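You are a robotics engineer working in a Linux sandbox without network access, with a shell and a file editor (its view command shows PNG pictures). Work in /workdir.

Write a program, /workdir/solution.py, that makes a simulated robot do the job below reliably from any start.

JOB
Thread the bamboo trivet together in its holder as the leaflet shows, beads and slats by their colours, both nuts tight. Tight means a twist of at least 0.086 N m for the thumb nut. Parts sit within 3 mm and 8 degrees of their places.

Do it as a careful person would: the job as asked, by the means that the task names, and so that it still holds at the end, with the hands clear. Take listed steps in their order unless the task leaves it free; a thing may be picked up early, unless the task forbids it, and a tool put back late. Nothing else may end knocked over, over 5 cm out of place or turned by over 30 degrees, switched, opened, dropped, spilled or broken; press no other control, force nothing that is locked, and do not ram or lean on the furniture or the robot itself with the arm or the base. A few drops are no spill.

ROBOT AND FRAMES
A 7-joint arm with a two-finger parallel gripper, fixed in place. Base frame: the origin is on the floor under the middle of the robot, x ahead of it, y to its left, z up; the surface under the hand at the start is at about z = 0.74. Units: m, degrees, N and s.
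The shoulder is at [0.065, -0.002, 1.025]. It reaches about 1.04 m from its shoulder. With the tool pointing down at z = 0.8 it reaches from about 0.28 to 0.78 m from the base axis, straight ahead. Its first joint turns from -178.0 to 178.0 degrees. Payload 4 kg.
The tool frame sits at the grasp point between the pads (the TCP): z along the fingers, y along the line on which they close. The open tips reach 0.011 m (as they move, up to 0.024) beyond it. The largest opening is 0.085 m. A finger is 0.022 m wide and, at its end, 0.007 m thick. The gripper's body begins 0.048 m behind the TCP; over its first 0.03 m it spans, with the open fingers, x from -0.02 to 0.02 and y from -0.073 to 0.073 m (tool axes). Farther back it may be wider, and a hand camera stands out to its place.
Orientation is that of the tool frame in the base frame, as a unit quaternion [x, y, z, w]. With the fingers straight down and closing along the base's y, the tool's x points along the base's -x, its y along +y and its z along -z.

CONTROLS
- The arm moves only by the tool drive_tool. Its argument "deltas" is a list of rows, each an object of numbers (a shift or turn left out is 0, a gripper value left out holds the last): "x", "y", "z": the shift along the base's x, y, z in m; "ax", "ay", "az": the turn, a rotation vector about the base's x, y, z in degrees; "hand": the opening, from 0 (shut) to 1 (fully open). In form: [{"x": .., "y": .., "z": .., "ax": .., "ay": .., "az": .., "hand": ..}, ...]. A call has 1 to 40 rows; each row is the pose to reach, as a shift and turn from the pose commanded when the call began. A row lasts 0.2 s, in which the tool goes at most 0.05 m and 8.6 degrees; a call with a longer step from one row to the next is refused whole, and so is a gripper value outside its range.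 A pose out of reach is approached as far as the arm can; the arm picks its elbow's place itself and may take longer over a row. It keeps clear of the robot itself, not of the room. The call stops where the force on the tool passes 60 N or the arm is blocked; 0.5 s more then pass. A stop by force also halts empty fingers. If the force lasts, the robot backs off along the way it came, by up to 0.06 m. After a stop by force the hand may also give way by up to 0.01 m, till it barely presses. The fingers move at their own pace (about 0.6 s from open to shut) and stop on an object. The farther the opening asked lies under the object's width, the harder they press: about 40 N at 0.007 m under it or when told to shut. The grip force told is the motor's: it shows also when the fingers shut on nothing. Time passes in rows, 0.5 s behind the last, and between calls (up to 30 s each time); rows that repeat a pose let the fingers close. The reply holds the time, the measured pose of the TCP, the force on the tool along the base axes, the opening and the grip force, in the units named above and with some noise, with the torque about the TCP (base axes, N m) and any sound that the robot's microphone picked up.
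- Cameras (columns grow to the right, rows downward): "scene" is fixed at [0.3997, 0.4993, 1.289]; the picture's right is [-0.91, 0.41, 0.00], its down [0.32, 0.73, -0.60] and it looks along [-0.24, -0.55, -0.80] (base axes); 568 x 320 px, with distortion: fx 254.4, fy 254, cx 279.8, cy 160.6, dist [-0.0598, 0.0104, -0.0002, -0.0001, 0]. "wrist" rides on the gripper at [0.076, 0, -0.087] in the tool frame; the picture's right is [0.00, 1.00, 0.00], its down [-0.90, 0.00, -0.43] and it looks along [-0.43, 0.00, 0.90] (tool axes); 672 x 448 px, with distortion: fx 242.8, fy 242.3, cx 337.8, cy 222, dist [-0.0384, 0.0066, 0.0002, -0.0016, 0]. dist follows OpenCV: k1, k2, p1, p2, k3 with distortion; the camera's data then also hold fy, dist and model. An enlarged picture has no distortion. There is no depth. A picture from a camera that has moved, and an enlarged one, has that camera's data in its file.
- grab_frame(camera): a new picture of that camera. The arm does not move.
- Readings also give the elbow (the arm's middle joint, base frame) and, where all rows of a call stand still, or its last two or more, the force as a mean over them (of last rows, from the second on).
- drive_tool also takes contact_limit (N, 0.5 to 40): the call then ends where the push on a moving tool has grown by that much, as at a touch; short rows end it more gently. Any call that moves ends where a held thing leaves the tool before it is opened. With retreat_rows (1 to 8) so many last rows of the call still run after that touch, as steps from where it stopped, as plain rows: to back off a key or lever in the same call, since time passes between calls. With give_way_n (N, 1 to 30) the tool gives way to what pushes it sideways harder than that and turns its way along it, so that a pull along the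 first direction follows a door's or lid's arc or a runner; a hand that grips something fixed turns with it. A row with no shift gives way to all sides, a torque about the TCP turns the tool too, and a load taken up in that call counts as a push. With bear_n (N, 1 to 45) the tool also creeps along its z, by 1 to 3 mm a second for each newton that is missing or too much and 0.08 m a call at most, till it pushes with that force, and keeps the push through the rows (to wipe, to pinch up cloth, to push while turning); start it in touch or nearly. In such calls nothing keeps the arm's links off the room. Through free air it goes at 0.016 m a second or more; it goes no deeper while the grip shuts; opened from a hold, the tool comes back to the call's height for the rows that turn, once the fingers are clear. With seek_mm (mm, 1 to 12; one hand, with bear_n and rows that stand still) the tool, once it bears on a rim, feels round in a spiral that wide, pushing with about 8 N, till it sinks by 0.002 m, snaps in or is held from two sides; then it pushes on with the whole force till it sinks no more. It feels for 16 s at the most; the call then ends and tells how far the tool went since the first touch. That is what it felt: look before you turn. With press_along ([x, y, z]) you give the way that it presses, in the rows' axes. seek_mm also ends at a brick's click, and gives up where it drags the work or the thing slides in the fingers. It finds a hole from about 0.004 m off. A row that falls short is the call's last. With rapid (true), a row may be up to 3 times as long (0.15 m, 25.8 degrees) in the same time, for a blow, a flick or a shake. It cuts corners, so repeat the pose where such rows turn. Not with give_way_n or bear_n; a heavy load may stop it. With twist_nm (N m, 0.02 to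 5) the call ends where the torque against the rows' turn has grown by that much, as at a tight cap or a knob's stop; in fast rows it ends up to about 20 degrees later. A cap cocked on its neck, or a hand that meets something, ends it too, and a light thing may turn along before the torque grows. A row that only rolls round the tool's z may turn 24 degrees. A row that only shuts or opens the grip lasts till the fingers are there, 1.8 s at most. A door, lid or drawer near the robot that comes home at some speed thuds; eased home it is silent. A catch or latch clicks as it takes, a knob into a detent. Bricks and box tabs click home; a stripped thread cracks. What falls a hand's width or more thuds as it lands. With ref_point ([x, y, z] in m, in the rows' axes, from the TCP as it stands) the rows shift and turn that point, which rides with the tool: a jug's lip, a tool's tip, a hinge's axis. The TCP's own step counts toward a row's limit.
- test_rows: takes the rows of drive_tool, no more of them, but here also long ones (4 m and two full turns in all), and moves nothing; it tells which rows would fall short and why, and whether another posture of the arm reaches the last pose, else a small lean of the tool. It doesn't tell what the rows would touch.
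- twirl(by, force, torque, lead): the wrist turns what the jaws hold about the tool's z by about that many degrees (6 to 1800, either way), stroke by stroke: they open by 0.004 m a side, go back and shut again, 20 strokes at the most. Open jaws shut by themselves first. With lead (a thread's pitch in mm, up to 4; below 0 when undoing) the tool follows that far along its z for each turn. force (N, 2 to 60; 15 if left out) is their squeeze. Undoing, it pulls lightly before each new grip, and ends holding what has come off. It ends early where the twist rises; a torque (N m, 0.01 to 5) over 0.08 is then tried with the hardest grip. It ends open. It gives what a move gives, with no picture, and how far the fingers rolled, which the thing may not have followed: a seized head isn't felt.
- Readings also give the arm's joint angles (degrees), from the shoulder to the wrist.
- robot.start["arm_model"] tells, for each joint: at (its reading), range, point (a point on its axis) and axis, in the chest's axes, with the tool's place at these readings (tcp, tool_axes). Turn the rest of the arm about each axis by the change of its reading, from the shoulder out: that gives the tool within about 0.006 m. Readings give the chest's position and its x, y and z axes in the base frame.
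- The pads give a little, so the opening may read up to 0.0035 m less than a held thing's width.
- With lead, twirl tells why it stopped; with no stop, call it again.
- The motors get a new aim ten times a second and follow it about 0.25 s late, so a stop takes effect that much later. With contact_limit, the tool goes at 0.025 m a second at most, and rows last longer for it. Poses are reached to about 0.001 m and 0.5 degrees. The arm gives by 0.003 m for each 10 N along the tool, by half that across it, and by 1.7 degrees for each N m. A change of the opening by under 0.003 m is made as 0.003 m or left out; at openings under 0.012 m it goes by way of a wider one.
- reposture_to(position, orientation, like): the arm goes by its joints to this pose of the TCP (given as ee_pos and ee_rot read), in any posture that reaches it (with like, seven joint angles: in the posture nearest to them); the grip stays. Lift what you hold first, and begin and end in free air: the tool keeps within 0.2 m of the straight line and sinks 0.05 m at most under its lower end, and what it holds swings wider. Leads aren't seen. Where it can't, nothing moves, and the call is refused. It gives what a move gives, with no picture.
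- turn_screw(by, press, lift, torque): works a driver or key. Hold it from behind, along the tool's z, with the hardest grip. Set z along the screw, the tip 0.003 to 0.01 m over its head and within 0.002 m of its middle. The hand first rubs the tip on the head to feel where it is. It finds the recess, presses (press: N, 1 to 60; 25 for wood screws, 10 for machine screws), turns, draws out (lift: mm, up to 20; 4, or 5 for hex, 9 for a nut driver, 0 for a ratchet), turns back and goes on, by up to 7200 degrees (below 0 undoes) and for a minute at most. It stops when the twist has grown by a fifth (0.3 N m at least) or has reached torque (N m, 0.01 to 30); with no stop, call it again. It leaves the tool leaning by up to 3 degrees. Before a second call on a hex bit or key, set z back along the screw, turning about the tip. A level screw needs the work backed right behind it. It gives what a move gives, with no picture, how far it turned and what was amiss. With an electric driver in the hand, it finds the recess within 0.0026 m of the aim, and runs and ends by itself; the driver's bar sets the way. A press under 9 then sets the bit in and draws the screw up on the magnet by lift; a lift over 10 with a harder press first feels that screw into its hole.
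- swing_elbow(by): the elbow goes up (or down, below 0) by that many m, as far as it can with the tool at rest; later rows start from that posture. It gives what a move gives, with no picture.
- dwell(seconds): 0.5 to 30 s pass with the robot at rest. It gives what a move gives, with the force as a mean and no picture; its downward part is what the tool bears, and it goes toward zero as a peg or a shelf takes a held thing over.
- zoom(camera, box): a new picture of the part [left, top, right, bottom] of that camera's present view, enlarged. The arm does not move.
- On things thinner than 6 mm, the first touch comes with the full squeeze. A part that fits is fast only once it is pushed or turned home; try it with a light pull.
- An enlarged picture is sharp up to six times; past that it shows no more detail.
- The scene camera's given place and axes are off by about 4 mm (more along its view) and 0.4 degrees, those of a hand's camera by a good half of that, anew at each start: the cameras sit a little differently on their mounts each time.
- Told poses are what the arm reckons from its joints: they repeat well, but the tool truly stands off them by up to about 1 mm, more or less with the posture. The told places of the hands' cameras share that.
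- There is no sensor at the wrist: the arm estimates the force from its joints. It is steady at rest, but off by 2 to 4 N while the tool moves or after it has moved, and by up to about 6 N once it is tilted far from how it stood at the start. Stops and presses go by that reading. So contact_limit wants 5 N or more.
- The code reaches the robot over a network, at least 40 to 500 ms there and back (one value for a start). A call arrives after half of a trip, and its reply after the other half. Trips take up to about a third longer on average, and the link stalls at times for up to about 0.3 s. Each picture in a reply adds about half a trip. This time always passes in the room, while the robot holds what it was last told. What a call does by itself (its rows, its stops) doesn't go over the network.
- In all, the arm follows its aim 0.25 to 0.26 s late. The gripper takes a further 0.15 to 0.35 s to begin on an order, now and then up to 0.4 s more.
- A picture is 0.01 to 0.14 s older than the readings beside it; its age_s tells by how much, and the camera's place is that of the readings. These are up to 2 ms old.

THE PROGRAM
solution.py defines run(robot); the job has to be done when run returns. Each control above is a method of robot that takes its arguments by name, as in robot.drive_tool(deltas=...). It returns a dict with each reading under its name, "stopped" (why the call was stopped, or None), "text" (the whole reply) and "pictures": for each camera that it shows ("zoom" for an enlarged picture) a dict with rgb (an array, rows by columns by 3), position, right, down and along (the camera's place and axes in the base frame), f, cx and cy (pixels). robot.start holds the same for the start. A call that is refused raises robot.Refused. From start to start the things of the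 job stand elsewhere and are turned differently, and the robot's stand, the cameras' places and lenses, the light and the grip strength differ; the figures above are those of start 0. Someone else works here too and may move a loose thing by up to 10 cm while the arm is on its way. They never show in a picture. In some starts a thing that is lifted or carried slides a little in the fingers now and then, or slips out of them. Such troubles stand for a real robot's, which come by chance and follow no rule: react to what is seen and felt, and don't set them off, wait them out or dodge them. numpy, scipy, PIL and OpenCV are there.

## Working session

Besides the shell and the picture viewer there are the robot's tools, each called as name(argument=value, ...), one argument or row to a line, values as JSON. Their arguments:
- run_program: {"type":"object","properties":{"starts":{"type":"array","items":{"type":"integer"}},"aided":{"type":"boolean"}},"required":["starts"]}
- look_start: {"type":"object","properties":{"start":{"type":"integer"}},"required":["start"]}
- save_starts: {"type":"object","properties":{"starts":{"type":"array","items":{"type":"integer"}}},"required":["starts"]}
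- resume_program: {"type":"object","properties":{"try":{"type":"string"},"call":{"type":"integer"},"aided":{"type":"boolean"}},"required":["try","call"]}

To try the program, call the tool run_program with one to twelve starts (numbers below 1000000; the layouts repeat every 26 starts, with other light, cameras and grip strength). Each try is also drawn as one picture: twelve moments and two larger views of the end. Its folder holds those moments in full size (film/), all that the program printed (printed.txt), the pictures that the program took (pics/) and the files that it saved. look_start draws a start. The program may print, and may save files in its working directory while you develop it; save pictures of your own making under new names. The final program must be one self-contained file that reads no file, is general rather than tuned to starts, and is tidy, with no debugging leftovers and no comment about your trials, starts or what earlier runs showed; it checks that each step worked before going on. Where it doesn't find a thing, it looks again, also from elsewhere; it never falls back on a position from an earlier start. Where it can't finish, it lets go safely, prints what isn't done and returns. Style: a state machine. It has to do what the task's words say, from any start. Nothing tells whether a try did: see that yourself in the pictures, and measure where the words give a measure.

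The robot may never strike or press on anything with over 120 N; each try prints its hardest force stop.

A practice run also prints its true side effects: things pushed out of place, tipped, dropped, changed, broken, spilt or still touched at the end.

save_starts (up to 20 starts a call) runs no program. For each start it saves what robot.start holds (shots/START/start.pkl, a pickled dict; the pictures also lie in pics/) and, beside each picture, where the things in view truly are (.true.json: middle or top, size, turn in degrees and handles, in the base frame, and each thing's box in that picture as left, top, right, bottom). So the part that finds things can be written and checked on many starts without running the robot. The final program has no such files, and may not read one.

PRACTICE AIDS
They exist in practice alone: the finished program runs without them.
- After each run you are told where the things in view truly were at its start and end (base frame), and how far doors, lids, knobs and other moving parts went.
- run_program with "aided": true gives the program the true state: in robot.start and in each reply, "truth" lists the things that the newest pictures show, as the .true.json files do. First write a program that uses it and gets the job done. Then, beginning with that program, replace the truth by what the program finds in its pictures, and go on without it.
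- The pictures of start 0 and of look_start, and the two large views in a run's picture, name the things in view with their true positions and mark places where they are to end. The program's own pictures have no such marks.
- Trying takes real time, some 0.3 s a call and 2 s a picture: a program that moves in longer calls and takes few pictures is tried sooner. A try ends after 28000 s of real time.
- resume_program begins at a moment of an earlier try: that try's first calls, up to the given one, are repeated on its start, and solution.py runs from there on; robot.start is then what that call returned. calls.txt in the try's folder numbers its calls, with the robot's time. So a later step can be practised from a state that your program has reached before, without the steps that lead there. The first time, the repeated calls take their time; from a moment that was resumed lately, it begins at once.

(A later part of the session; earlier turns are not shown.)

```bash
cd /workdir/dev; cat src/g_job.py
```

```text
# -------------------------------------------------------------------------- the state machine

STATIONS = ((0.48, 0.14, 5), (0.66, 0.14, 25), (0.66, -0.40, 25), (0.48, -0.40, 5))   # camera's x, y; tilt
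STATION_SHIFTS = ((0.0, 0.0), (-0.05, 0.06), (0.05, -0.06), (-0.08, -0.12), (0.02, 0.14))
SURVEY_HEIGHT = TABLE + 0.45
TILES = [(u, v, u + 207, v + 138) for u in (141, 327) for v in (0, 120)]
PADS_BOX = (192, 200, 480, 392)

LOWEST_RELEASE = {**dict.fromkeys(BEADS, ROD_TIP - 0.1105), **dict.fromkeys(SLATS, ROD_TIP - 0.071)}
WIGGLES = (0.002, 0.002, 0.0025, 0.003, 0.0035, 0.002)
PITCH = 0.0008
THREAD_TURNS = 2160
TWIST, LEAST_TWIST = 0.13, 0.10    # both over the 0.086 N m that count as tight
SETBACKS_PER_PART = 12
TRIES_TO_RETIRE = 3


class State(Enum):
    CALIBRATE = auto()
    SURVEY = auto()
    CHOOSE = auto()
    EXAMINE = auto()
    APPROACH = auto()
    TAKE = auto()
    PARK = auto()
    ALIGN = auto()
    THREAD = auto()
    SET_NUT = auto()
    TIGHTEN = auto()
    CHECK = auto()
    REGRIP = auto()
    PRESS = auto()
    RECOVER = auto()
    RETIRE = auto()
    END = auto()


class Assembly:
    """Each state has a method of its name, which returns the next state."""

    def __init__(self, robot):
        self.robot = robot
        self.arm, self.bench = Arm(robot), Bench()
        self.planner = Planner(self.arm, self.bench)
        self.todo = [(kind, side) for kind in LEAFLET_STEPS for side in ((0,) if kind in SLATS else (-1, 1))]
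        self.surveys = self.setbacks = self.approaches = self.alignments = self.mendings = 0
        self.part = None           # the loose part that is being fetched
        self.hold = None           # how it is to be taken
        self.grip = None           # its pose in the tool frame, once it is held
        self.line = None           # its pose in line with the rods' tips, once it is brought there
        self.threaded = False      # whether it is on the rods, so that it must not be lifted
        self.rolled = 0.0          # how far a nut has been turned
        self.tight = False

    def run(self):
        state = State.CALIBRATE
        while state is not State.END:
            dbg('STATE', state.name, self.todo[:1])  #D
            try:
                state = getattr(self, state.name.lower())()
            except (Mishap, self.robot.Refused) as trouble:
                print(f"{state.name.lower()}: {trouble}")
                dbg('MISHAP', trouble)  #D
                self.setbacks += 1
                state = State.RECOVER if self.setbacks < SETBACKS_PER_PART + TRIES_TO_RETIRE else State.END
        missing = ", ".join(kind for kind, _ in self.todo)
        print(f"Not done: {missing}." if missing else "The trivet is threaded and both nuts are tight.")

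    @property
    def kind(self):
        return self.todo[0][0]

    @property
    def seat(self):
        """Where the middle of the present part is to end."""
        on_frame = self.bench.frame.place(self.todo[0][1] * ROD_OFFSET * X)
        return at_height(on_frame, self.bench.stack_top + HALF[self.kind][2])

    def tool_at(self, p, yaw):
        """The tool pose that has the held part upright at this place."""
        return level(p, yaw) @ self.grip.inverse()

    def on_line(self, underside, turned=0.0):
        """The tool pose that has the held part in line with the rods, its underside at this height."""
        middle = at_height(self.line.p, underside + HALF[self.kind][2])
        return self.tool_at(middle, heading(self.line.r[:, 0]) + turned)

    def underside(self):
        return (self.arm.pose @ self.grip).p[2] - HALF[self.kind][2]

    def go(self, goal, opening=None):
        """Goes to the goal; a part is carried no higher than need be."""
        height = TRAVEL_HEIGHT
        if self.arm.holding:
            height = self.planner.crossing_height(goal, Box(self.grip, HALF[self.kind]))
        self.arm.go(goal, opening, height)

    def expect_held(self):
        if not self.arm.holding:
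            raise Mishap(f"the {self.kind} is not in the fingers")

    # ---- looking round

    def station(self, x, y, tilt, yaw=0.0):
        dx, dy = STATION_SHIFTS[self.surveys % len(STATION_SHIFTS)]
        eye, rotation = np.array([x + dx, y + dy, SURVEY_HEIGHT]), attitude(yaw, tilt)
        return self.arm.within_reach(Pose(eye - rotation @ self.arm.mount.p, rotation))

    def calibrate(self):
        """Learns how the camera sits on its mount from where it sees the open finger pads."""
        self.arm.reposture(self.station(*STATIONS[0]))
        results = []
        for station in STATIONS:
            self.arm.go(self.station(*station), FULL_OPENING)
            view, tool = self.arm.zoom(PADS_BOX), self.arm.pose
            sight = unit(tool.p - view.camera.p)
            guesses = [tool.shifted(depth * sight) for depth in np.linspace(-0.012, 0.012, 25)]
            score, seen = search(pads_outline, guesses, [view], 0.009, (X, Y, Z), [sight],
                                 sigmas=(2.0, 1.2), keep=3, normal=view.camera.r[:, 2])
            results.append((score, view.camera.inverse() @ tool @ seen.inverse() @ view.camera))
            dbg('pads', score, results[-1][1].p * 1000)  #D
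            if score > 0.85:
                break
        self.arm.mount_error = max(results, key=score_of)[1]
        return State.SURVEY

    def survey(self):
        """Maps the leaflet, the board, the holder and all loose parts, each time from other places."""
        bench, views = self.bench, []
        self.arm.go(self.station(0.60, 0.14, 52, 15), FULL_OPENING)
        bench.leaflet = find_leaflet(self.arm.wide_look()) or bench.leaflet
        for station in STATIONS:
            self.arm.go(self.station(*station))
            views += [self.arm.zoom(tile) for tile in TILES]
        self.surveys += 1
        if not bench.leaflet:
            raise Mishap("the leaflet was not found")
        if bench.stack_top < FRAME_TOP + 0.02:
            bench.frame = find_frame(TopView(views, bench.leaflet_boxes()), views) or bench.frame
        if not bench.frame:
            raise Mishap("the holder was not found")
        top = TopView(views, bench.leaflet_boxes() + bench.holder_boxes())
        bench.board = find_board(top, views, bench) or bench.board
        if not bench.board:
            raise Mishap("the bead board was not found")
        bench.parts = standing_slats(views, bench) + find_slats(top, views, bench)
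        bench.parts += find_small_parts(views, bench, bench.large_boxes())
        dbg('frame', bench.frame.p, heading(bench.frame.r[:, 0]), *bench.parts)  #D
        return State.CHOOSE

    def look_closely(self):
        """Renews what is known of the small parts round the present one; returns the picture."""
        place = self.part.pose.p
        view = self.arm.look(place, 0.038)
        seen = find_small_parts([view], self.bench, self.bench.large_boxes())
        self.bench.parts = seen + [
            part for part in self.bench.parts if part is not self.part
            and all(gap(part.pose.p, new.pose.p) > 0.011 for new in seen)]
        matches = (part for part in seen if part.kind == self.kind and gap(part.pose.p, place) < 0.011)
        self.part = next(matches, None)
        dbg('close', *seen)  #D
        return view

    def look_again(self):
        """Measures the present part once more; returns whether it shows as it did."""
        part = self.part
        view = self.arm.look(part.pose.p, HALF[part.kind][0] + 0.025)
        guesses = [Pose(part.pose.p, turn(yaw * Z) @ part.pose.r) for yaw in np.linspace(-6, 6, 13)]
        part.score, part.pose = search(OUTLINE[part.kind], guesses, [view], 0.009, turns=[Z])
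        upright_slat = part.kind in SLATS and not part.turns_needed
        if upright_slat:
            part.score, part.pose = fit_lengthwise(slat_outline, part.pose, [view])
        dbg('again', part)  #D
        colour_shows = upright_slat and angle_between(view.camera.p - part.pose.p, Z) < 35
        return part.score > 0.45 and (not colour_shows or slat_kind([view], part.pose) == part.kind)

    # ---- fetching a part

    def choose(self):
        self.approaches += 1
        if self.approaches > 3 * SETBACKS_PER_PART:
            return State.RETIRE
        choice = self.planner.pick([part for part in self.bench.parts if part.kind == self.kind])
        if not choice:
            raise Mishap(f"no {self.kind} was found within reach")
        self.part, self.hold = choice
        dbg('chosen', self.part, attitude_angles(self.hold.tool.r), self.hold.opening)  #D
        return State.EXAMINE if self.kind not in SLATS and self.part.turns_needed == 1 else State.APPROACH

    def replan(self):
        """Plans the hold anew for the part as it was last seen; returns whether there is one."""
        choice = self.planner.pick([self.part])
        if choice:
            self.hold = choice[1]
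        return bool(choice)

    def examine(self):
        """Looks slantwise at the end of a lying bead or nut, to be sure which way it points."""
        middle, axis = self.part.pose.p, self.part.pose.r[:, 2]
        eyes = [middle + 0.13 * turn(side * Z) @ axis + 0.2 * Z for side in (0, 180, 35, -35, 145, -145)]
        self.go(self.planner.vantage(middle, eyes), 0.04)
        view = self.look_closely()
        if not self.part:
            return State.CHOOSE
        if self.kind == NUT:
            if abs(self.part.pose.r[:, 2] @ unit(view.camera.p - middle)) < 0.3:
                return State.CHOOSE
            self.part.pose = with_closed_end(self.part.pose, view)
        return State.APPROACH if self.replan() else State.CHOOSE

    def hover(self):
        """Brings the open hand over the part; if it does not get there, other holds come first next time."""
        try:
            self.go(self.hold.hover, self.hold.opening)
        except Mishap:
            self.planner.failed.append(self.hold.tool)
            raise

    def approach(self):
        """Hovers over the part and measures it from there, till the hand is in place to go down."""
        for _ in range(3):
            self.hover()
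            before, planned = Part(self.kind, self.part.pose), self.hold
            if self.kind in SLATS or self.part.turns_needed == 1:
                if not self.look_again():
                    raise Mishap(f"no {self.kind} shows where one was seen")
            else:
                sure = self.part.score > 0.5
                view = self.look_closely()
                if not self.part or self.part.turns_needed == 1:
                    return State.SURVEY if sure and not self.part else State.CHOOSE
                if self.kind == NUT:
                    self.part.pose = with_closed_end(self.part.pose, view)
            moved = Hold(self.part.pose @ before.pose.inverse() @ planned.tool, planned.opening)
            boxes = self.bench.obstacles(apart_from=self.part)
            if self.part.turns_needed == before.turns_needed and self.planner.has_room(moved, boxes, 0.0005):
                self.hold = moved
            elif not self.replan():
                return State.CHOOSE
            if gap(self.hold.tool.p, planned.tool.p) < 0.008 and turned_by(self.hold.tool, planned.tool) < 8:
                return State.TAKE
        return State.CHOOSE

    def take(self):
        """Grips the part, makes sure that nothing else is between the pads, and lifts it."""
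        arm, hold, part = self.arm, self.hold, self.part
        arm.move(hold.tool.shifted(0.022 * Z))
        if arm.move(hold.tool, step=0.005, limit=8):
            if arm.pose.p[2] > hold.tool.p[2] + 0.003:
                self.planner.failed.append(hold.tool)
                raise Mishap(f"the fingers met something beside the {self.kind}")
            arm.move(arm.aim.shifted(0.0015 * Z))
        arm.shut()
        if not arm.holding or arm.reply["grip_width"] > part.width(hold.tool.r[:, 1]) + 0.0008:
            self.planner.failed.append(hold.tool)
            arm.open_to(hold.opening)
            raise Mishap(f"the fingers did not close on the {self.kind} alone")
        self.bench.parts = [other for other in self.bench.parts if other is not part]
        yaw, tilt, _ = attitude_angles(hold.tool.r)
        level_axis = part.pose.r[:, np.argmin(np.abs(part.pose.r[2]))]
        along_pads = turn(wrap(yaw - heading(level_axis), 90) * Z) @ part.pose.r
        rotation = attitude(yaw, tilt).T @ (along_pads if part.turns_needed else turn(yaw * Z))
        self.grip = Pose(arm.pose.local(part.pose.p) * (1, 0, 1), rotation)
        self.alignments = self.rolled = 0
        arm.move(hold.hover, step=0.015)
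        self.expect_held()
        return State.ALIGN if not part.turns_needed and self.held_well() else State.PARK

    def held_well(self):
        """Whether the part sits in the fingers as it must for threading."""
        ideal = working_grip(self.kind)
        return (np.linalg.norm(self.grip.p - ideal.p) < (0.008 if self.kind in SLATS else 0.005)
                and angle_between(self.grip.r[:, 2], ideal.r[:, 2]) < 3)

    def measure_grip(self):
        """Finds the held part in the fingers, where it may have slid; returns whether it was made out."""
        self.expect_held()
        tool, outline = self.arm.pose, OUTLINE[self.kind]
        expected = tool @ self.grip
        view = self.arm.look(expected.p, 1.6 * HALF[self.kind][0])
        hinge, sight = tool.r[:, 1], unit(expected.p - view.camera.p)
        slants, turns = (range(-18, 19, 3), [hinge]) if self.kind in SLATS else ([0], [])
        depths = np.outer((-0.004, 0.0, 0.004), sight)
        guesses = [Pose(expected.p + depth, turn(slant * hinge) @ expected.r)
                   for slant, depth in product(slants, depths)]
        score, pose = search(outline, guesses, [view], 0.008, (X, Y, Z), turns, keep=4, normal=sight)
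        dbg('held', score, tool.local(pose.p) * 1000, angle_between(pose.r[:, 2], expected.r[:, 2]))  #D
        if self.kind in SLATS:
            pose = fit_lengthwise(outline, pose, [view], (X, Y, Z), [hinge])[1]
            views = [self.arm.look(pose.place((side * 0.062, 0, 0.010)), 0.02) for side in (1, -1)]
            score, pose = max((fit(outline, pose.shifted(depth), views, (X, Y, Z), [hinge, Z], (6.0, 3.0, 1.5))
                               for depth in depths), key=score_of)
            dbg('held', score, tool.local(pose.p) * 1000, angle_between(pose.r[:, 2], expected.r[:, 2]))  #D
        if score > 0.45:
            self.grip = tool.inverse() @ (with_closed_end(pose, view) if self.kind == NUT else pose)
        return score > 0.45

    def park(self):
        """Sets the held part down on a free spot, turned so that it can be taken better."""
        parking = self.planner.parking(self.kind, self.grip)
        if not parking:
            raise Mishap(f"no room to set the {self.kind} down")
        part, hold = parking
        dbg('parking', part, attitude_angles(hold.tool.r))  #D
        self.go(hold.hover)
        self.expect_held()
        self.arm.move(hold.tool, step=0.004, limit=6)
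        self.arm.open_to(hold.opening)
        self.arm.move(hold.hover, step=0.015)
        self.bench.parts.append(part)
        self.line = None
        return State.SURVEY if self.alignments > 2 else State.CHOOSE

    # ---- putting it on

    def sight_rod(self, side, yaw, offsets):
        """Measures a rod's tip with the held part beside it, so that the camera's errors cancel."""
        tip = at_height(self.bench.frame.place(side * ROD_OFFSET * X), ROD_TIP)
        views = []
        for offset in offsets:
            self.arm.move(self.tool_at(level(tip, yaw).place((*offset, HALF[self.kind][2] + 0.012)), yaw))
            views.append(self.arm.look(tip, 0.01))
        outline = partial(rod_outline, length=min(0.022, ROD_TIP - self.bench.stack_top - 0.0005))
        heights, shifts = (np.linspace(-0.003, 0.0045, 6), (X, Y, Z)) if len(views) > 1 else ([0], (X, Y))
        score, pose = search(outline, [level(tip + up * Z) for up in heights], views, 0.007, shifts, keep=6)
        dbg('rod', score, (pose.p - tip) * 1000)  #D
        if score < 0.45:
            raise Mishap("the rod's tip was not made out")
        return pose.p

    def align(self):
        """Brings the part to the rods and measures both with the hand in the same attitude."""
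        self.alignments += 1
        if self.alignments > 2:
            return State.PARK
        along = heading(self.bench.frame.r[:, 0])
        if self.kind in SLATS:
            yaw = along - 180
        elif self.kind == NUT:
            yaw = along - 70 + 15 * (self.setbacks % 3)
        else:
            yaw = self.planner.threading_yaw(self.grip, self.seat, self.setbacks)
        self.line = level(at_height(self.seat, ROD_TIP), yaw)
        self.go(self.arm.above(self.on_line(ROD_TIP)))
        if not (self.measure_grip() and self.held_well()):
            return State.PARK
        if self.kind in SLATS:
            left, right = (self.sight_rod(side, yaw, [(-ROD_OFFSET, -0.018)]) for side in (1, -1))
            self.line = level((left + right) / 2, heading(right - left))
            self.bench.frame = level(at_height(self.line.p, FRAME_TOP), heading(left - right))
        else:
            offsets = [(-0.014, 0.024), (-0.014, -0.024)] if self.kind == NUT else [(-0.019, 0.0)]
            self.line = level(self.sight_rod(self.todo[0][1], yaw, offsets), yaw)
        self.arm.move(self.on_line(self.line.p[2] + 0.012), self.on_line(self.line.p[2] + 0.003), step=0.01)
        return State.SET_NUT if self.kind == NUT else State.THREAD

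    def wiggle(self, radius):
        """Leads the part round a small loop, twisting it and bearing lightly, so that it slips off an edge."""
        start, poses = self.underside(), []
        for angle in range(0, 541, 30):
            size = min(1.0, (540 - angle) / 210)
            tool = self.on_line(start - 0.0008 - 0.001 * angle / 540, size * np.sin(np.radians(2.5 * angle)))
            poses.append(tool.shifted(size * radius * turn(angle * Z) @ X))
        self.arm.move(*poses)

    def thread(self):
        """Feeds the part over the tips and past the step below the thread, and lets it down."""
        arm = self.arm
        release = self.on_line(self.bench.stack_top + 0.001)
        release.p[2] = max(release.p[2], LOWEST_RELEASE[self.kind])
        for radius in WIGGLES:
            arm.move(release, step=0.0035, limit=6 if self.underside() > ROD_SHOULDER - 0.008 else 10)
            self.expect_held()
            if self.underside() > ROD_SHOULDER + 0.006 and not self.threaded:
                raise Mishap(f"the {self.kind} met the rod's tip")
            self.threaded = True
            if arm.pose.p[2] < release.p[2] + 0.004:
                break
            dbg('caught', self.underside())  #D
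            self.wiggle(radius)
        dbg('let go', (arm.pose.p[2] - release.p[2]) * 1000)  #D
        arm.open_to(0.026)
        arm.rise()
        return State.CHECK

    def set_nut(self):
        """Sets the nut on the rod's tip and gives it half a turn about its own axis."""
        arm, deep = self.arm, self.on_line(ROD_TIP - 0.009)
        arm.move(deep, step=0.002, limit=6)
        if self.underside() > ROD_TIP - 0.0018:
            dbg('caught', self.underside())  #D
            self.wiggle(0.002)
            arm.move(deep, step=0.002, limit=6)
        self.expect_held()
        start = self.underside()
        dbg('sunk', True, (ROD_TIP - start) * 1000)  #D
        if not 0.001 < ROD_TIP - start < 0.0055:
            # Turning back first makes sure that the thread lets go of the nut.
            arm.move(*(self.on_line(start + PITCH * angle / 120, angle) for angle in range(15, 91, 15)))
            raise Mishap("the nut did not sink onto the rod")
        self.threaded, self.rolled = True, 180
        arm.move(*(self.on_line(start - 0.0007 - PITCH * angle / 360, -angle) for angle in range(20, 181, 20)))
        arm.open_to(0.023)
        return State.TIGHTEN

    def twirl(self, **arguments):
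        """Centres the open fingers on the nut and turns it; returns how far, and whether the twist rose."""
        height = self.seat[2] + 0.021 + PITCH * max(THREAD_TURNS - self.rolled, 0) / 360
        around = Pose(at_height(self.line.p, height), attitude(attitude_angles(self.arm.aim.r)[0]))
        self.arm.move(self.arm.above(around, self.arm.aim.p[2]), around, step=0.01)
        reply = self.arm.call("twirl", **arguments)
        self.arm.aim = self.arm.pose
        return abs(reply.get("fingers rolled", 0)), "torque asked" in (reply["stopped"] or "")

    def tighten(self):
        """Runs the nut down till a fresh grip meets the full twist at once."""
        if gap(self.arm.pose.p, self.line.p) > 0.02:
            self.go(self.arm.above(self.on_line(ROD_TIP)), 0.026)
        for _ in range(8):
            twist = TWIST if self.rolled < THREAD_TURNS + 700 else LEAST_TWIST
            angle, resisted = self.twirl(by=1800, torque=twist, lead=1000 * PITCH)
            self.rolled += angle
            dbg('rolled', self.rolled, resisted)  #D
            if resisted and angle < 45:
                break
        else:
            raise Mishap("the nut has not come tight")
        if self.rolled < 0.7 * THREAD_TURNS:
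            self.twirl(by=-min(self.rolled + 360, 1800), lead=-1000 * PITCH)
            self.threaded, self.rolled = False, 0
            raise Mishap("the nut jammed before it was down")
        self.tight = True
        self.arm.rise(SWING_HEIGHT)
        self.arm.reposture(Pose(self.arm.aim.p, attitude(self.arm.bearing(self.seat))))
        return State.CHECK

    def side_look(self, place, sides):
        """A slanting picture of a place, from one of these sides if possible and else from the robot's."""
        eyes = [place + 0.16 * turn(side * Z) @ X + up * Z
                for group in (sides, (180, 135, -135, 100, -100)) for up in (0.2, 0.26, 0.32) for side in group]
        self.go(self.planner.vantage(place, eyes), 0.04)
        return self.arm.look(place, HALF[self.kind][0] + 0.015)

    def check(self):
        """Looks from the side whether the part sits in its place, or else has stuck at the step."""
        kind, seat = self.kind, Pose(self.seat, self.bench.frame.r)
        step = at_height(seat.p, ROD_SHOULDER + HALF[kind][2])
        stuck = [Pose(step - ROD_OFFSET * np.radians(abs(slant)) * Z, seat.r @ turn(slant * Y))
                 for slant in ((0, 4, -4) if kind in SLATS else (0,))]
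        covered = kind != NUT
        for sides in ((150, 120, 30), (-30, 30, 0), (-150, 180, 60)):
            view = self.side_look(seat.p, sides)
            if shows_on_rods(kind, seat, view):
                return State.TIGHTEN if kind == NUT and not self.tight else self.step_done()
            covered = covered and rods_covered(kind, seat, view)
            if kind != NUT and self.mendings < 4:
                view = self.side_look(step, sides)
                if any(shows_on_rods(kind, pose, view) for pose in stuck):
                    return State.REGRIP
                if kind in SLATS and self.threaded and self.mendings < 3:
                    return State.PRESS
        if covered or self.tight:
            return self.step_done()
        self.line, self.threaded = None, False
        raise Mishap(f"the {kind} is not on the rods")

    def step_done(self):
        kind, side = self.todo.pop(0)
        if side >= 0:
            self.bench.stack_top += 2 * HALF[kind][2]
        self.setbacks = self.approaches = self.mendings = 0
        self.line, self.threaded, self.tight = None, False, False
        return State.CHOOSE if self.todo else State.RETIRE

    def regrip(self):
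        """Takes hold of a part that has stuck at the step."""
        self.mendings += 1
        self.grip, self.threaded = working_grip(self.kind), True
        tool = self.on_line(ROD_SHOULDER - 0.001)
        self.go(self.arm.above(tool), 0.03)
        self.arm.move(tool, step=0.005, limit=8)
        self.arm.shut()
        self.expect_held()
        return State.THREAD

    def press(self):
        """Frees a cocked slat by pushing each end down in turn, with the fingertips astride the rod."""
        self.mendings += 1
        grip, top = working_grip(CREAM), self.seat[2] + HALF[self.kind][2]
        for side in (1, -1):
            place = at_height(self.bench.frame.place(side * ROD_OFFSET * X), top + 0.005)
            yaw = self.planner.threading_yaw(grip, place, self.setbacks)
            over, down = (level(p, yaw) @ grip.inverse() for p in (at_height(place, ROD_TIP + 0.03), place))
            self.go(over, 0.016)
            self.arm.move(down, step=0.005, limit=10)
            dbg('pressed', (self.arm.pose.p[2] - down.p[2]) * 1000)  #D
            self.arm.move(over, step=0.02)
        return State.CHECK

    # ---- trouble, and the end

    def recover(self):
        """Draws the hand straight up and takes up the work where it now stands."""
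        arm = self.arm
        arm.call("dwell", seconds=1)
        if (self.threaded or not arm.holding) and arm.reply["grip_width"] < 0.02:
            arm.open_to(0.024)
        if arm.aim.p[2] < TRAVEL_HEIGHT - HOVER:
            arm.move(arm.aim.shifted(HOVER * Z), step=0.01)
        arm.rise()
        if self.setbacks >= SETBACKS_PER_PART or not self.todo:
            return State.RETIRE
        if arm.holding:
            return State.PARK if self.part.turns_needed else State.ALIGN
        return State.CHECK if self.line else State.SURVEY

    def retire(self):
        """Puts down whatever is held and takes the hand clear."""
        if self.arm.holding:
            self.park()
        if self.bench.frame:
            self.arm.go(Pose(at_height(self.bench.frame.p - 0.17 * X, TRAVEL_HEIGHT + 0.03), attitude(0, 25)))
        return State.END


def run(robot):
    Assembly(robot).run()
```

```bash
cd /workdir/dev; cat src/a_head.py src/f_plan.py
```

```text
"""Threads the slatted bamboo trivet together in its holder and tightens both thumb nuts.

Everything is found with the wrist camera by fitting the outlines of the known parts to the
pictures. Units are metres, degrees and newtons; poses are given in the robot's base frame.
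"""
from contextlib import suppress
from dataclasses import dataclass
from enum import Enum, auto
from functools import partial
from itertools import permutations, product

import cv2
import numpy as np
from scipy import ndimage, optimize
from scipy.spatial.transform import Rotation

# ------------------------------------------------------------------------------------ the kit

CREAM, BLACK, DARK, PALE, NUT = "cream bead", "black bead", "dark slat", "pale slat", "thumb nut"
LEAFLET_STEPS = (CREAM, DARK, BLACK, PALE, CREAM, DARK, BLACK, PALE, NUT)

TABLE = 0.740
BOARD_TOP = TABLE + 0.008
FRAME_TOP = TABLE + 0.026          # upper face of the slat that carries the rods
ROD_TIP = TABLE + 0.169
ROD_SHOULDER = TABLE + 0.156       # the thread ends here in a small step
ROD_OFFSET = 0.055                 # of either rod, and of a slat's holes, from the middle

BEADS, SLATS = (CREAM, BLACK), (DARK, PALE)

# Half sizes in each thing's own frame; a part's z runs along its holes, a nut's to its closed end.
HALF = {**dict.fromkeys(BEADS, np.array([0.007, 0.007, 0.007])),
        **dict.fromkeys(SLATS, np.array([0.079, 0.007, 0.010])),
        NUT: np.array([0.0075, 0.0075, 0.0065])}
BOARD_HALF = np.array([0.115, 0.055, 0.004])
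LEAFLET_HALF = np.array([0.0, 0.210, 0.152])
LEAFLET_LEAN = 29.0

# Half length, half width and top of the holder's lugs, foot and socket.
HOLDER_BLOCKS = (((0.116, 0.014), TABLE + 0.009), ((0.095, 0.032), TABLE + 0.007), ((0.090, 0.019), FRAME_TOP))

# Light, red and yellow tones as against the table's.
TONES = {"table": (0.0, 0.0, 0.0), "shade": (-0.35, -0.04, -0.07), "holder": (-0.7, -0.04, -0.1),
         "board": (-0.32, -0.21, -0.14), DARK: (-0.75, 0.18, 0.05), PALE: (-0.2, 0.18, 0.31),
         NUT: (-0.43, 0.17, 0.69)}

X, Y, Z = np.eye(3)
CORNERS = np.array(list(product((1, -1), repeat=3)))


# ----------------------------------------------------------------------------------- geometry

def unit(v):
    return v / np.linalg.norm(v)


def turn(vector):
    """Rotation matrix for a rotation vector in degrees."""
    return cv2.Rodrigues(np.radians(np.asarray(vector, float)))[0]


def squared(rotation):
    """The nearest rotation that has one of its axes plumb."""
    axis = rotation[:, np.argmax(np.abs(rotation[2]))]
    return Rotation.align_vectors([Z], [axis * np.sign(axis[2])])[0].as_matrix() @ rotation


def heading(v):
    return np.degrees(np.arctan2(v[1], v[0]))


def angle_between(a, b):
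    return np.degrees(np.arctan2(np.linalg.norm(np.cross(a, b)), a @ b))


def wrap(angle, period=360.0):
    return (angle + period / 2) % period - period / 2


def at_height(p, z):
    return np.array([p[0], p[1], z])


def gap(a, b):
    """Level distance between two points."""
    return np.hypot(a[0] - b[0], a[1] - b[1])


@dataclass(eq=False)
class Pose:
    p: np.ndarray
    r: np.ndarray

    def place(self, points):
        return np.asarray(points) @ self.r.T + self.p

    def local(self, points):
        return (np.asarray(points) - self.p) @ self.r

    def __matmul__(self, other):
        return Pose(self.place(other.p), self.r @ other.r)

    def inverse(self):
        return Pose(-self.p @ self.r, self.r.T)

    def shifted(self, by):
        return Pose(self.p + by, self.r)


def turned_by(a, b):
    """The angle between the attitudes of two poses."""
    return np.degrees(np.arccos(np.clip((np.trace(a.r.T @ b.r) - 1) / 2, -1, 1)))


def level(p, yaw=0.0):
    return Pose(np.array(p, float), turn(yaw * Z))


@dataclass(eq=False)
class Box:
    pose: Pose
    half: np.ndarray

    def distance(self, points):
        beyond = np.abs(self.pose.local(points)) - self.half
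        return np.linalg.norm(np.maximum(beyond, 0), axis=-1) + np.minimum(beyond.max(axis=-1), 0)

    def corners(self, margin=0.0):
        return self.pose.place(CORNERS * (np.asarray(self.half) + margin))

    def spine(self):
        return self.pose.place(np.outer(np.linspace(-1, 1, 9), self.half * X))


@dataclass(eq=False)
class Part:
    kind: str
    pose: Pose
    score: float = 1.0

    @property
    def box(self):
        return Box(self.pose, HALF[self.kind])

    def width(self, direction):
        """Its size between pads that close along the direction; a slat turns square to them."""
        shares = np.abs(direction @ self.pose.r)
        if self.kind in SLATS:
            return 2 * HALF[self.kind][np.argmax(shares)]
        return 2 * HALF[self.kind][1:] @ (np.hypot(*shares[:2]), shares[2])

    @property
    def turns_needed(self):
        """How many quarter turns in the hand it takes till the part stands as it is threaded."""
        up = self.pose.r[2]
        if self.kind in SLATS:
            return (1, 2, 0)[np.argmax(np.abs(up))]
        return 1 if abs(up[2]) < 0.7 else 2 * int(self.kind == NUT and up[2] < 0)


# ----------------------------------------------------------------------------------- planning

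# With these tilts a part is threaded; a bead's puts the camera straight over its bore.
WORKING_TILT = {**dict.fromkeys(BEADS, 37), **dict.fromkeys(SLATS, 0), NUT: 0}
TURNING_TILTS = (52, -38)          # a quarter turn apart, and both clear of the table
HOVER = 0.04


@dataclass(eq=False)
class Hold:
    tool: Pose
    opening: float

    @property
    def hover(self):
        return self.tool.shifted(HOVER * Z)

    @property
    def lowest(self):
        middles, radii = hand_balls(self.opening)
        return np.min(self.tool.place(middles)[:, 2] - radii)

    def shuts_freely(self, width, boxes, margin):
        """Whether the pads can close to this width without catching one of the boxes."""
        sides = np.linspace(width / 2 - margin, self.opening / 2, 6)
        swept = self.tool.place(list(product(np.linspace(-1, 1, 11) * (PAD_HALF + margin), (*sides, *-sides),
                                             FINGERTIP - np.linspace(0.001, 0.009, 4))))
        swept[:, 2] = np.maximum(swept[:, 2], self.lowest + 0.001)
        return all(box.distance(swept).min() > 0 for box in boxes)


def hand_balls(opening):
    """Middles and radii of balls that fill the hand and the wrist, in the tool frame."""
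    w = 500 * opening
    half = [(x, w + 3.75, z, 3.75) for x in (-8, 0, 8) for z in (20.5, 13, 6, -1, -9)]
    half += [(x, y, z, r) for x in (-6, 6) for y, z, r in
             ((w + 8, 4, 7), (w + 13, -8, 8), (w + 22, -30, 13), (46, -46, 14), (56, -62, 14), (54, -80, 14))]
    half += [(0, 25, -68, 20), (55, 28, -155, 24)]
    middle = [(0, 0, -68, 20), (83, 0, -101, 21), (55, 0, -122, 14), (-38, 0, -100, 22), (55, 0, -155, 24)]
    middle += [(0, 0, -115, 42)] + [(0, 0, z, 47) for z in range(-150, -320, -40)]
    balls = np.vstack([half, np.multiply(half, (1, -1, 1, 1)), middle]) / 1000
    return balls[:, :3], balls[:, 3]


def grasp(part, yaw, tilt, roll=0.0, ahead=0.0):
    """The tool pose that takes a resting part as low as the fingertips may go."""
    rotation = attitude(yaw, tilt, roll)
    depth = min(np.abs(part.pose.r[2]) @ HALF[part.kind] - 0.0023, 0.007)
    across = -0.00011 * tilt if part.turns_needed else np.clip(-0.000175 * tilt, -0.007, 0.007)
    droop = max(-rotation[2] @ (x - across, y, 0) for x in (-PAD_HALF, PAD_HALF) for y in (-0.02, 0.02))
    along = FINGERTIP + (depth - droop) / rotation[2, 2]
    return Pose(part.pose.p + turn(yaw * Z) @ X * ahead - rotation @ (across, 0, along), rotation)


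def working_grip(kind):
    """The pose, in the tool frame, of a part that is held for threading."""
    return grasp(Part(kind, level((0, 0, 0))), 0, WORKING_TILT[kind]).inverse()


class Planner:
    """Chooses hand poses that the arm reaches without touching anything."""

    def __init__(self, arm, bench):
        self.arm, self.bench = arm, bench
        self.failed = []           # tool poses of the grasps that went wrong

    def fits(self, hold, boxes, margin):
        return self.arm.reaches(hold.tool) and self.arm.reaches(hold.hover) and self.has_room(hold, boxes, margin)

    def has_room(self, hold, boxes, margin):
        """Whether the hand can come down to this pose from travel height."""
        middles, radii = hand_balls(hold.opening)
        way = np.vstack([np.linspace(hold.tool.p, hold.hover.p, 3),
                         np.linspace(hold.hover.p, self.arm.above(hold.hover).p, 5)[1:]])
        middles = middles @ hold.tool.r.T + way[:, None] + margin * Z
        radii = radii + np.where(radii > 0.01, 0.004 + 2 * margin, margin)
        nearest_first = sorted(boxes, key=lambda box: gap(box.pose.p, hold.tool.p))
        return hold.lowest > TABLE + 0.001 and all(np.all(box.distance(middles) > radii) for box in nearest_first)

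    def crossing_height(self, goal, load):
        """The least height at which the hand and its load, a box in the tool frame, pass freely to a goal."""
        middles, radii = hand_balls(0.04)
        middles, radii = np.vstack([middles, load.spine()]), np.append(radii, np.full(9, 0.01))
        boxes = self.bench.obstacles()
        for height in np.arange(min(self.arm.aim.p[2], goal.p[2]), TRAVEL_HEIGHT, 0.04):
            balls = np.array([pose.place(middles) for pose in self.arm.crossing(goal, height, 0.015)])
            headroom = balls[..., 2] - radii - TABLE
            room = radii + np.clip(0.25 * headroom, 0.012, 0.035)
            if headroom.min() > 0.03 and all(np.all(box.distance(balls) > room) for box in boxes):
                return height
        return TRAVEL_HEIGHT

    def yaws(self, part):
        """Headings of the hand from which a part can be gripped, the easiest first."""
        bearing = self.arm.bearing(part.pose.p)
        x, y, z = part.pose.r.T
        if part.kind in SLATS:
            options = heading(z if part.turns_needed == 2 else y) + np.array([90, -90])
        elif part.turns_needed == 1:
            options = heading(z) + np.array([0, 180])
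        else:
            options = bearing + np.arange(-150, 151, 10)
        return sorted(options, key=lambda yaw: abs(wrap(yaw - bearing)))

    def useful_grasps(self, part):
        """Grasps from which the part can be threaded, or else turned a quarter nearer to that."""
        if not part.turns_needed:
            return [grasp(part, yaw, WORKING_TILT[part.kind]) for yaw in self.yaws(part)]
        options = []
        aheads = (0, 0.003, -0.003)
        for ahead, yaw, (tilt, after) in product(aheads, self.yaws(part), permutations(TURNING_TILTS)):
            turned = attitude(yaw, after) @ attitude(yaw, tilt).T @ part.pose.r
            if Part(part.kind, Pose(part.pose.p, turned)).turns_needed < part.turns_needed:
                options.append(grasp(part, yaw, tilt, ahead=ahead))
        return options

    def carrying_grasps(self, part):
        """Grasps that only serve to bring the part to a better place."""
        long = part.kind in SLATS and part.turns_needed != 1
        rolls = (0, 8, -8, 16, -16, 24, -24) if long else (0,)
        aheads = (0, 0.025, -0.025, 0.05, -0.05) if long else (0, 0.003, -0.003, 0.006, -0.006)
        on_end = part.kind in SLATS and not long
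        tilts = TURNING_TILTS if on_end else (0, 10, 20, -20, 37, -37, 52)
        yaws = self.yaws(part)
        if part.turns_needed == 1 and not on_end:
            yaws += [yaw + 90 for yaw in yaws]
        options = sorted(product(yaws, tilts, rolls, aheads), key=lambda option: np.abs(option[1:]) @ (1, 4, 800))
        return [grasp(part, *option) for option in options]

    def makeshift_grasps(self, part):
        """Grasps from any side and with the pads' edge, for a bead or nut that rests against something."""
        options = product((0.003, -0.003, 0.006, -0.006, 0.008, -0.008), (0, 20, -20, 37, -37), range(0, 360, 5))
        return [grasp(part, yaw, tilt, ahead=ahead) for ahead, tilt, yaw in options if part.kind not in SLATS]

    def failures(self, tool):
        """How often a grasp much like this one has gone wrong."""
        return sum(gap(tool.p, other.p) < 0.015 and turned_by(tool, other) < 37 for other in self.failed)

    def hold(self, part, grasps, boxes):
        """The first of the grasps that has room, if possible with a wide opening and not tried in vain."""
        rooms = ((0.016, 0.004, 0.002), (0.009, 0.003, 0.001), (0.007, 0.0005, -0.001))
        sound = [tool for tool in grasps if part.kind in SLATS or abs(tool.local(part.pose.p)[0]) < 0.0085]
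        options = product(rooms, [tool for tool in sound if self.failures(tool) < 2])
        for (slack, margin, beside), tool in sorted(options, key=lambda option: self.failures(option[1])):
            width = part.width(tool.r[:, 1])
            hold = Hold(tool, max(width, 0.015) + slack)
            if self.fits(hold, boxes, margin) and hold.shuts_freely(width, boxes, beside):
                return hold
        return None

    def pick(self, parts):
        """The part that is best taken next and the hold to take it with, or None."""
        for grasps in (self.useful_grasps, self.carrying_grasps, self.makeshift_grasps):
            for part in sorted(parts, key=lambda part: (part.score < 0.45, part.turns_needed, -part.score)):
                hold = self.hold(part, grasps(part), self.bench.obstacles(apart_from=part))
                if hold:
                    return part, hold
        return None

    def is_handy(self, part, boxes):
        """Whether the part has a useful grasp, even if it comes to lie a little askew."""
        askew = [Part(part.kind, Pose(part.pose.p, turn(by * Z) @ part.pose.r)) for by in (0, -8, 8)]
        return all(self.hold(other, self.useful_grasps(other), boxes) for other in askew)

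    def parking(self, kind, grip):
        """A free place, and a hold there, to set the held part down so that it is better to take."""
        boxes = self.bench.obstacles()
        tilt = attitude_angles(self.arm.pose.r)[1]
        postures = [squared(attitude(0, new) @ grip.r) for new in (tilt, tilt + 90, tilt - 90) if -50 < new < 70]
        posture = min(postures, key=lambda r: Part(kind, Pose(np.zeros(3), r)).turns_needed)
        start = self.arm.pose.p
        places = [np.array([x, self.bench.frame.p[1] + y, TABLE])
                  for x, y in product(np.arange(0.40, 0.73, 0.025), np.arange(-0.32, 0.58, 0.025))]
        for place in sorted(places, key=lambda p: gap(p, start) + 0.7 * abs(gap(p, self.arm.shoulder) - 0.55)):
            if gap(place, self.arm.shoulder) > 0.68 or any(box.distance(place) < 0.04 for box in boxes):
                continue
            for yaw in self.arm.bearing(place) + np.array([0, 30, -30, 60, -60, 90, -90, 120, -120]):
                part = Part(kind, self.bench.rest(kind, place, turn(yaw * Z) @ posture))
                spine = part.box.spine()
                hold = Hold(part.pose @ grip.inverse(), 0.032)
                hold.tool.p[2] += max(0.0, TABLE + 0.0025 - hold.lowest)
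                if (all(box.distance(spine).min() > 0.03 for box in boxes) and self.fits(hold, boxes, 0.004)
                        and self.is_handy(part, boxes)):
                    return part, hold
        return None

    def threading_yaw(self, grip, seat, attempt):
        """A heading with room for the hand from the rod's tip down to the seat; it varies with the attempt."""
        boxes = [box for box in self.bench.obstacles() if gap(box.pose.p, seat) > 0.06]
        yaws = heading(self.bench.frame.r[:, 0]) - 90 + np.roll([0, -15, 15, -30, 30], -attempt)
        for yaw in yaws:
            tools = [level(at_height(seat, z), yaw) @ grip.inverse() for z in (seat[2], ROD_TIP)]
            if all(self.fits(Hold(tool, 0.026), boxes, 0.002) for tool in tools):
                return yaw
        return yaws[0]

    def vantage(self, target, eyes):
        """A tool pose that has the camera at one of the places and the target in plain view."""
        boxes = self.bench.obstacles()
        for eye, side, tilt in product(eyes, (0, 30, -30, 60, -60, 90, -90, 130, -130), (20, 37, 0, 55, 70, -20)):
            rotation = attitude(self.arm.bearing(eye) + side, tilt)
            tool = Pose(eye - rotation @ self.arm.mount.p, rotation)
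            x, y, z = (tool @ self.arm.mount).local(target)
            if abs(x) < 0.8 * z and -0.65 * z < y < -0.05 * z and self.fits(Hold(tool, 0.04), boxes, 0.012):
                return tool
        raise Mishap("no place to look from")
```

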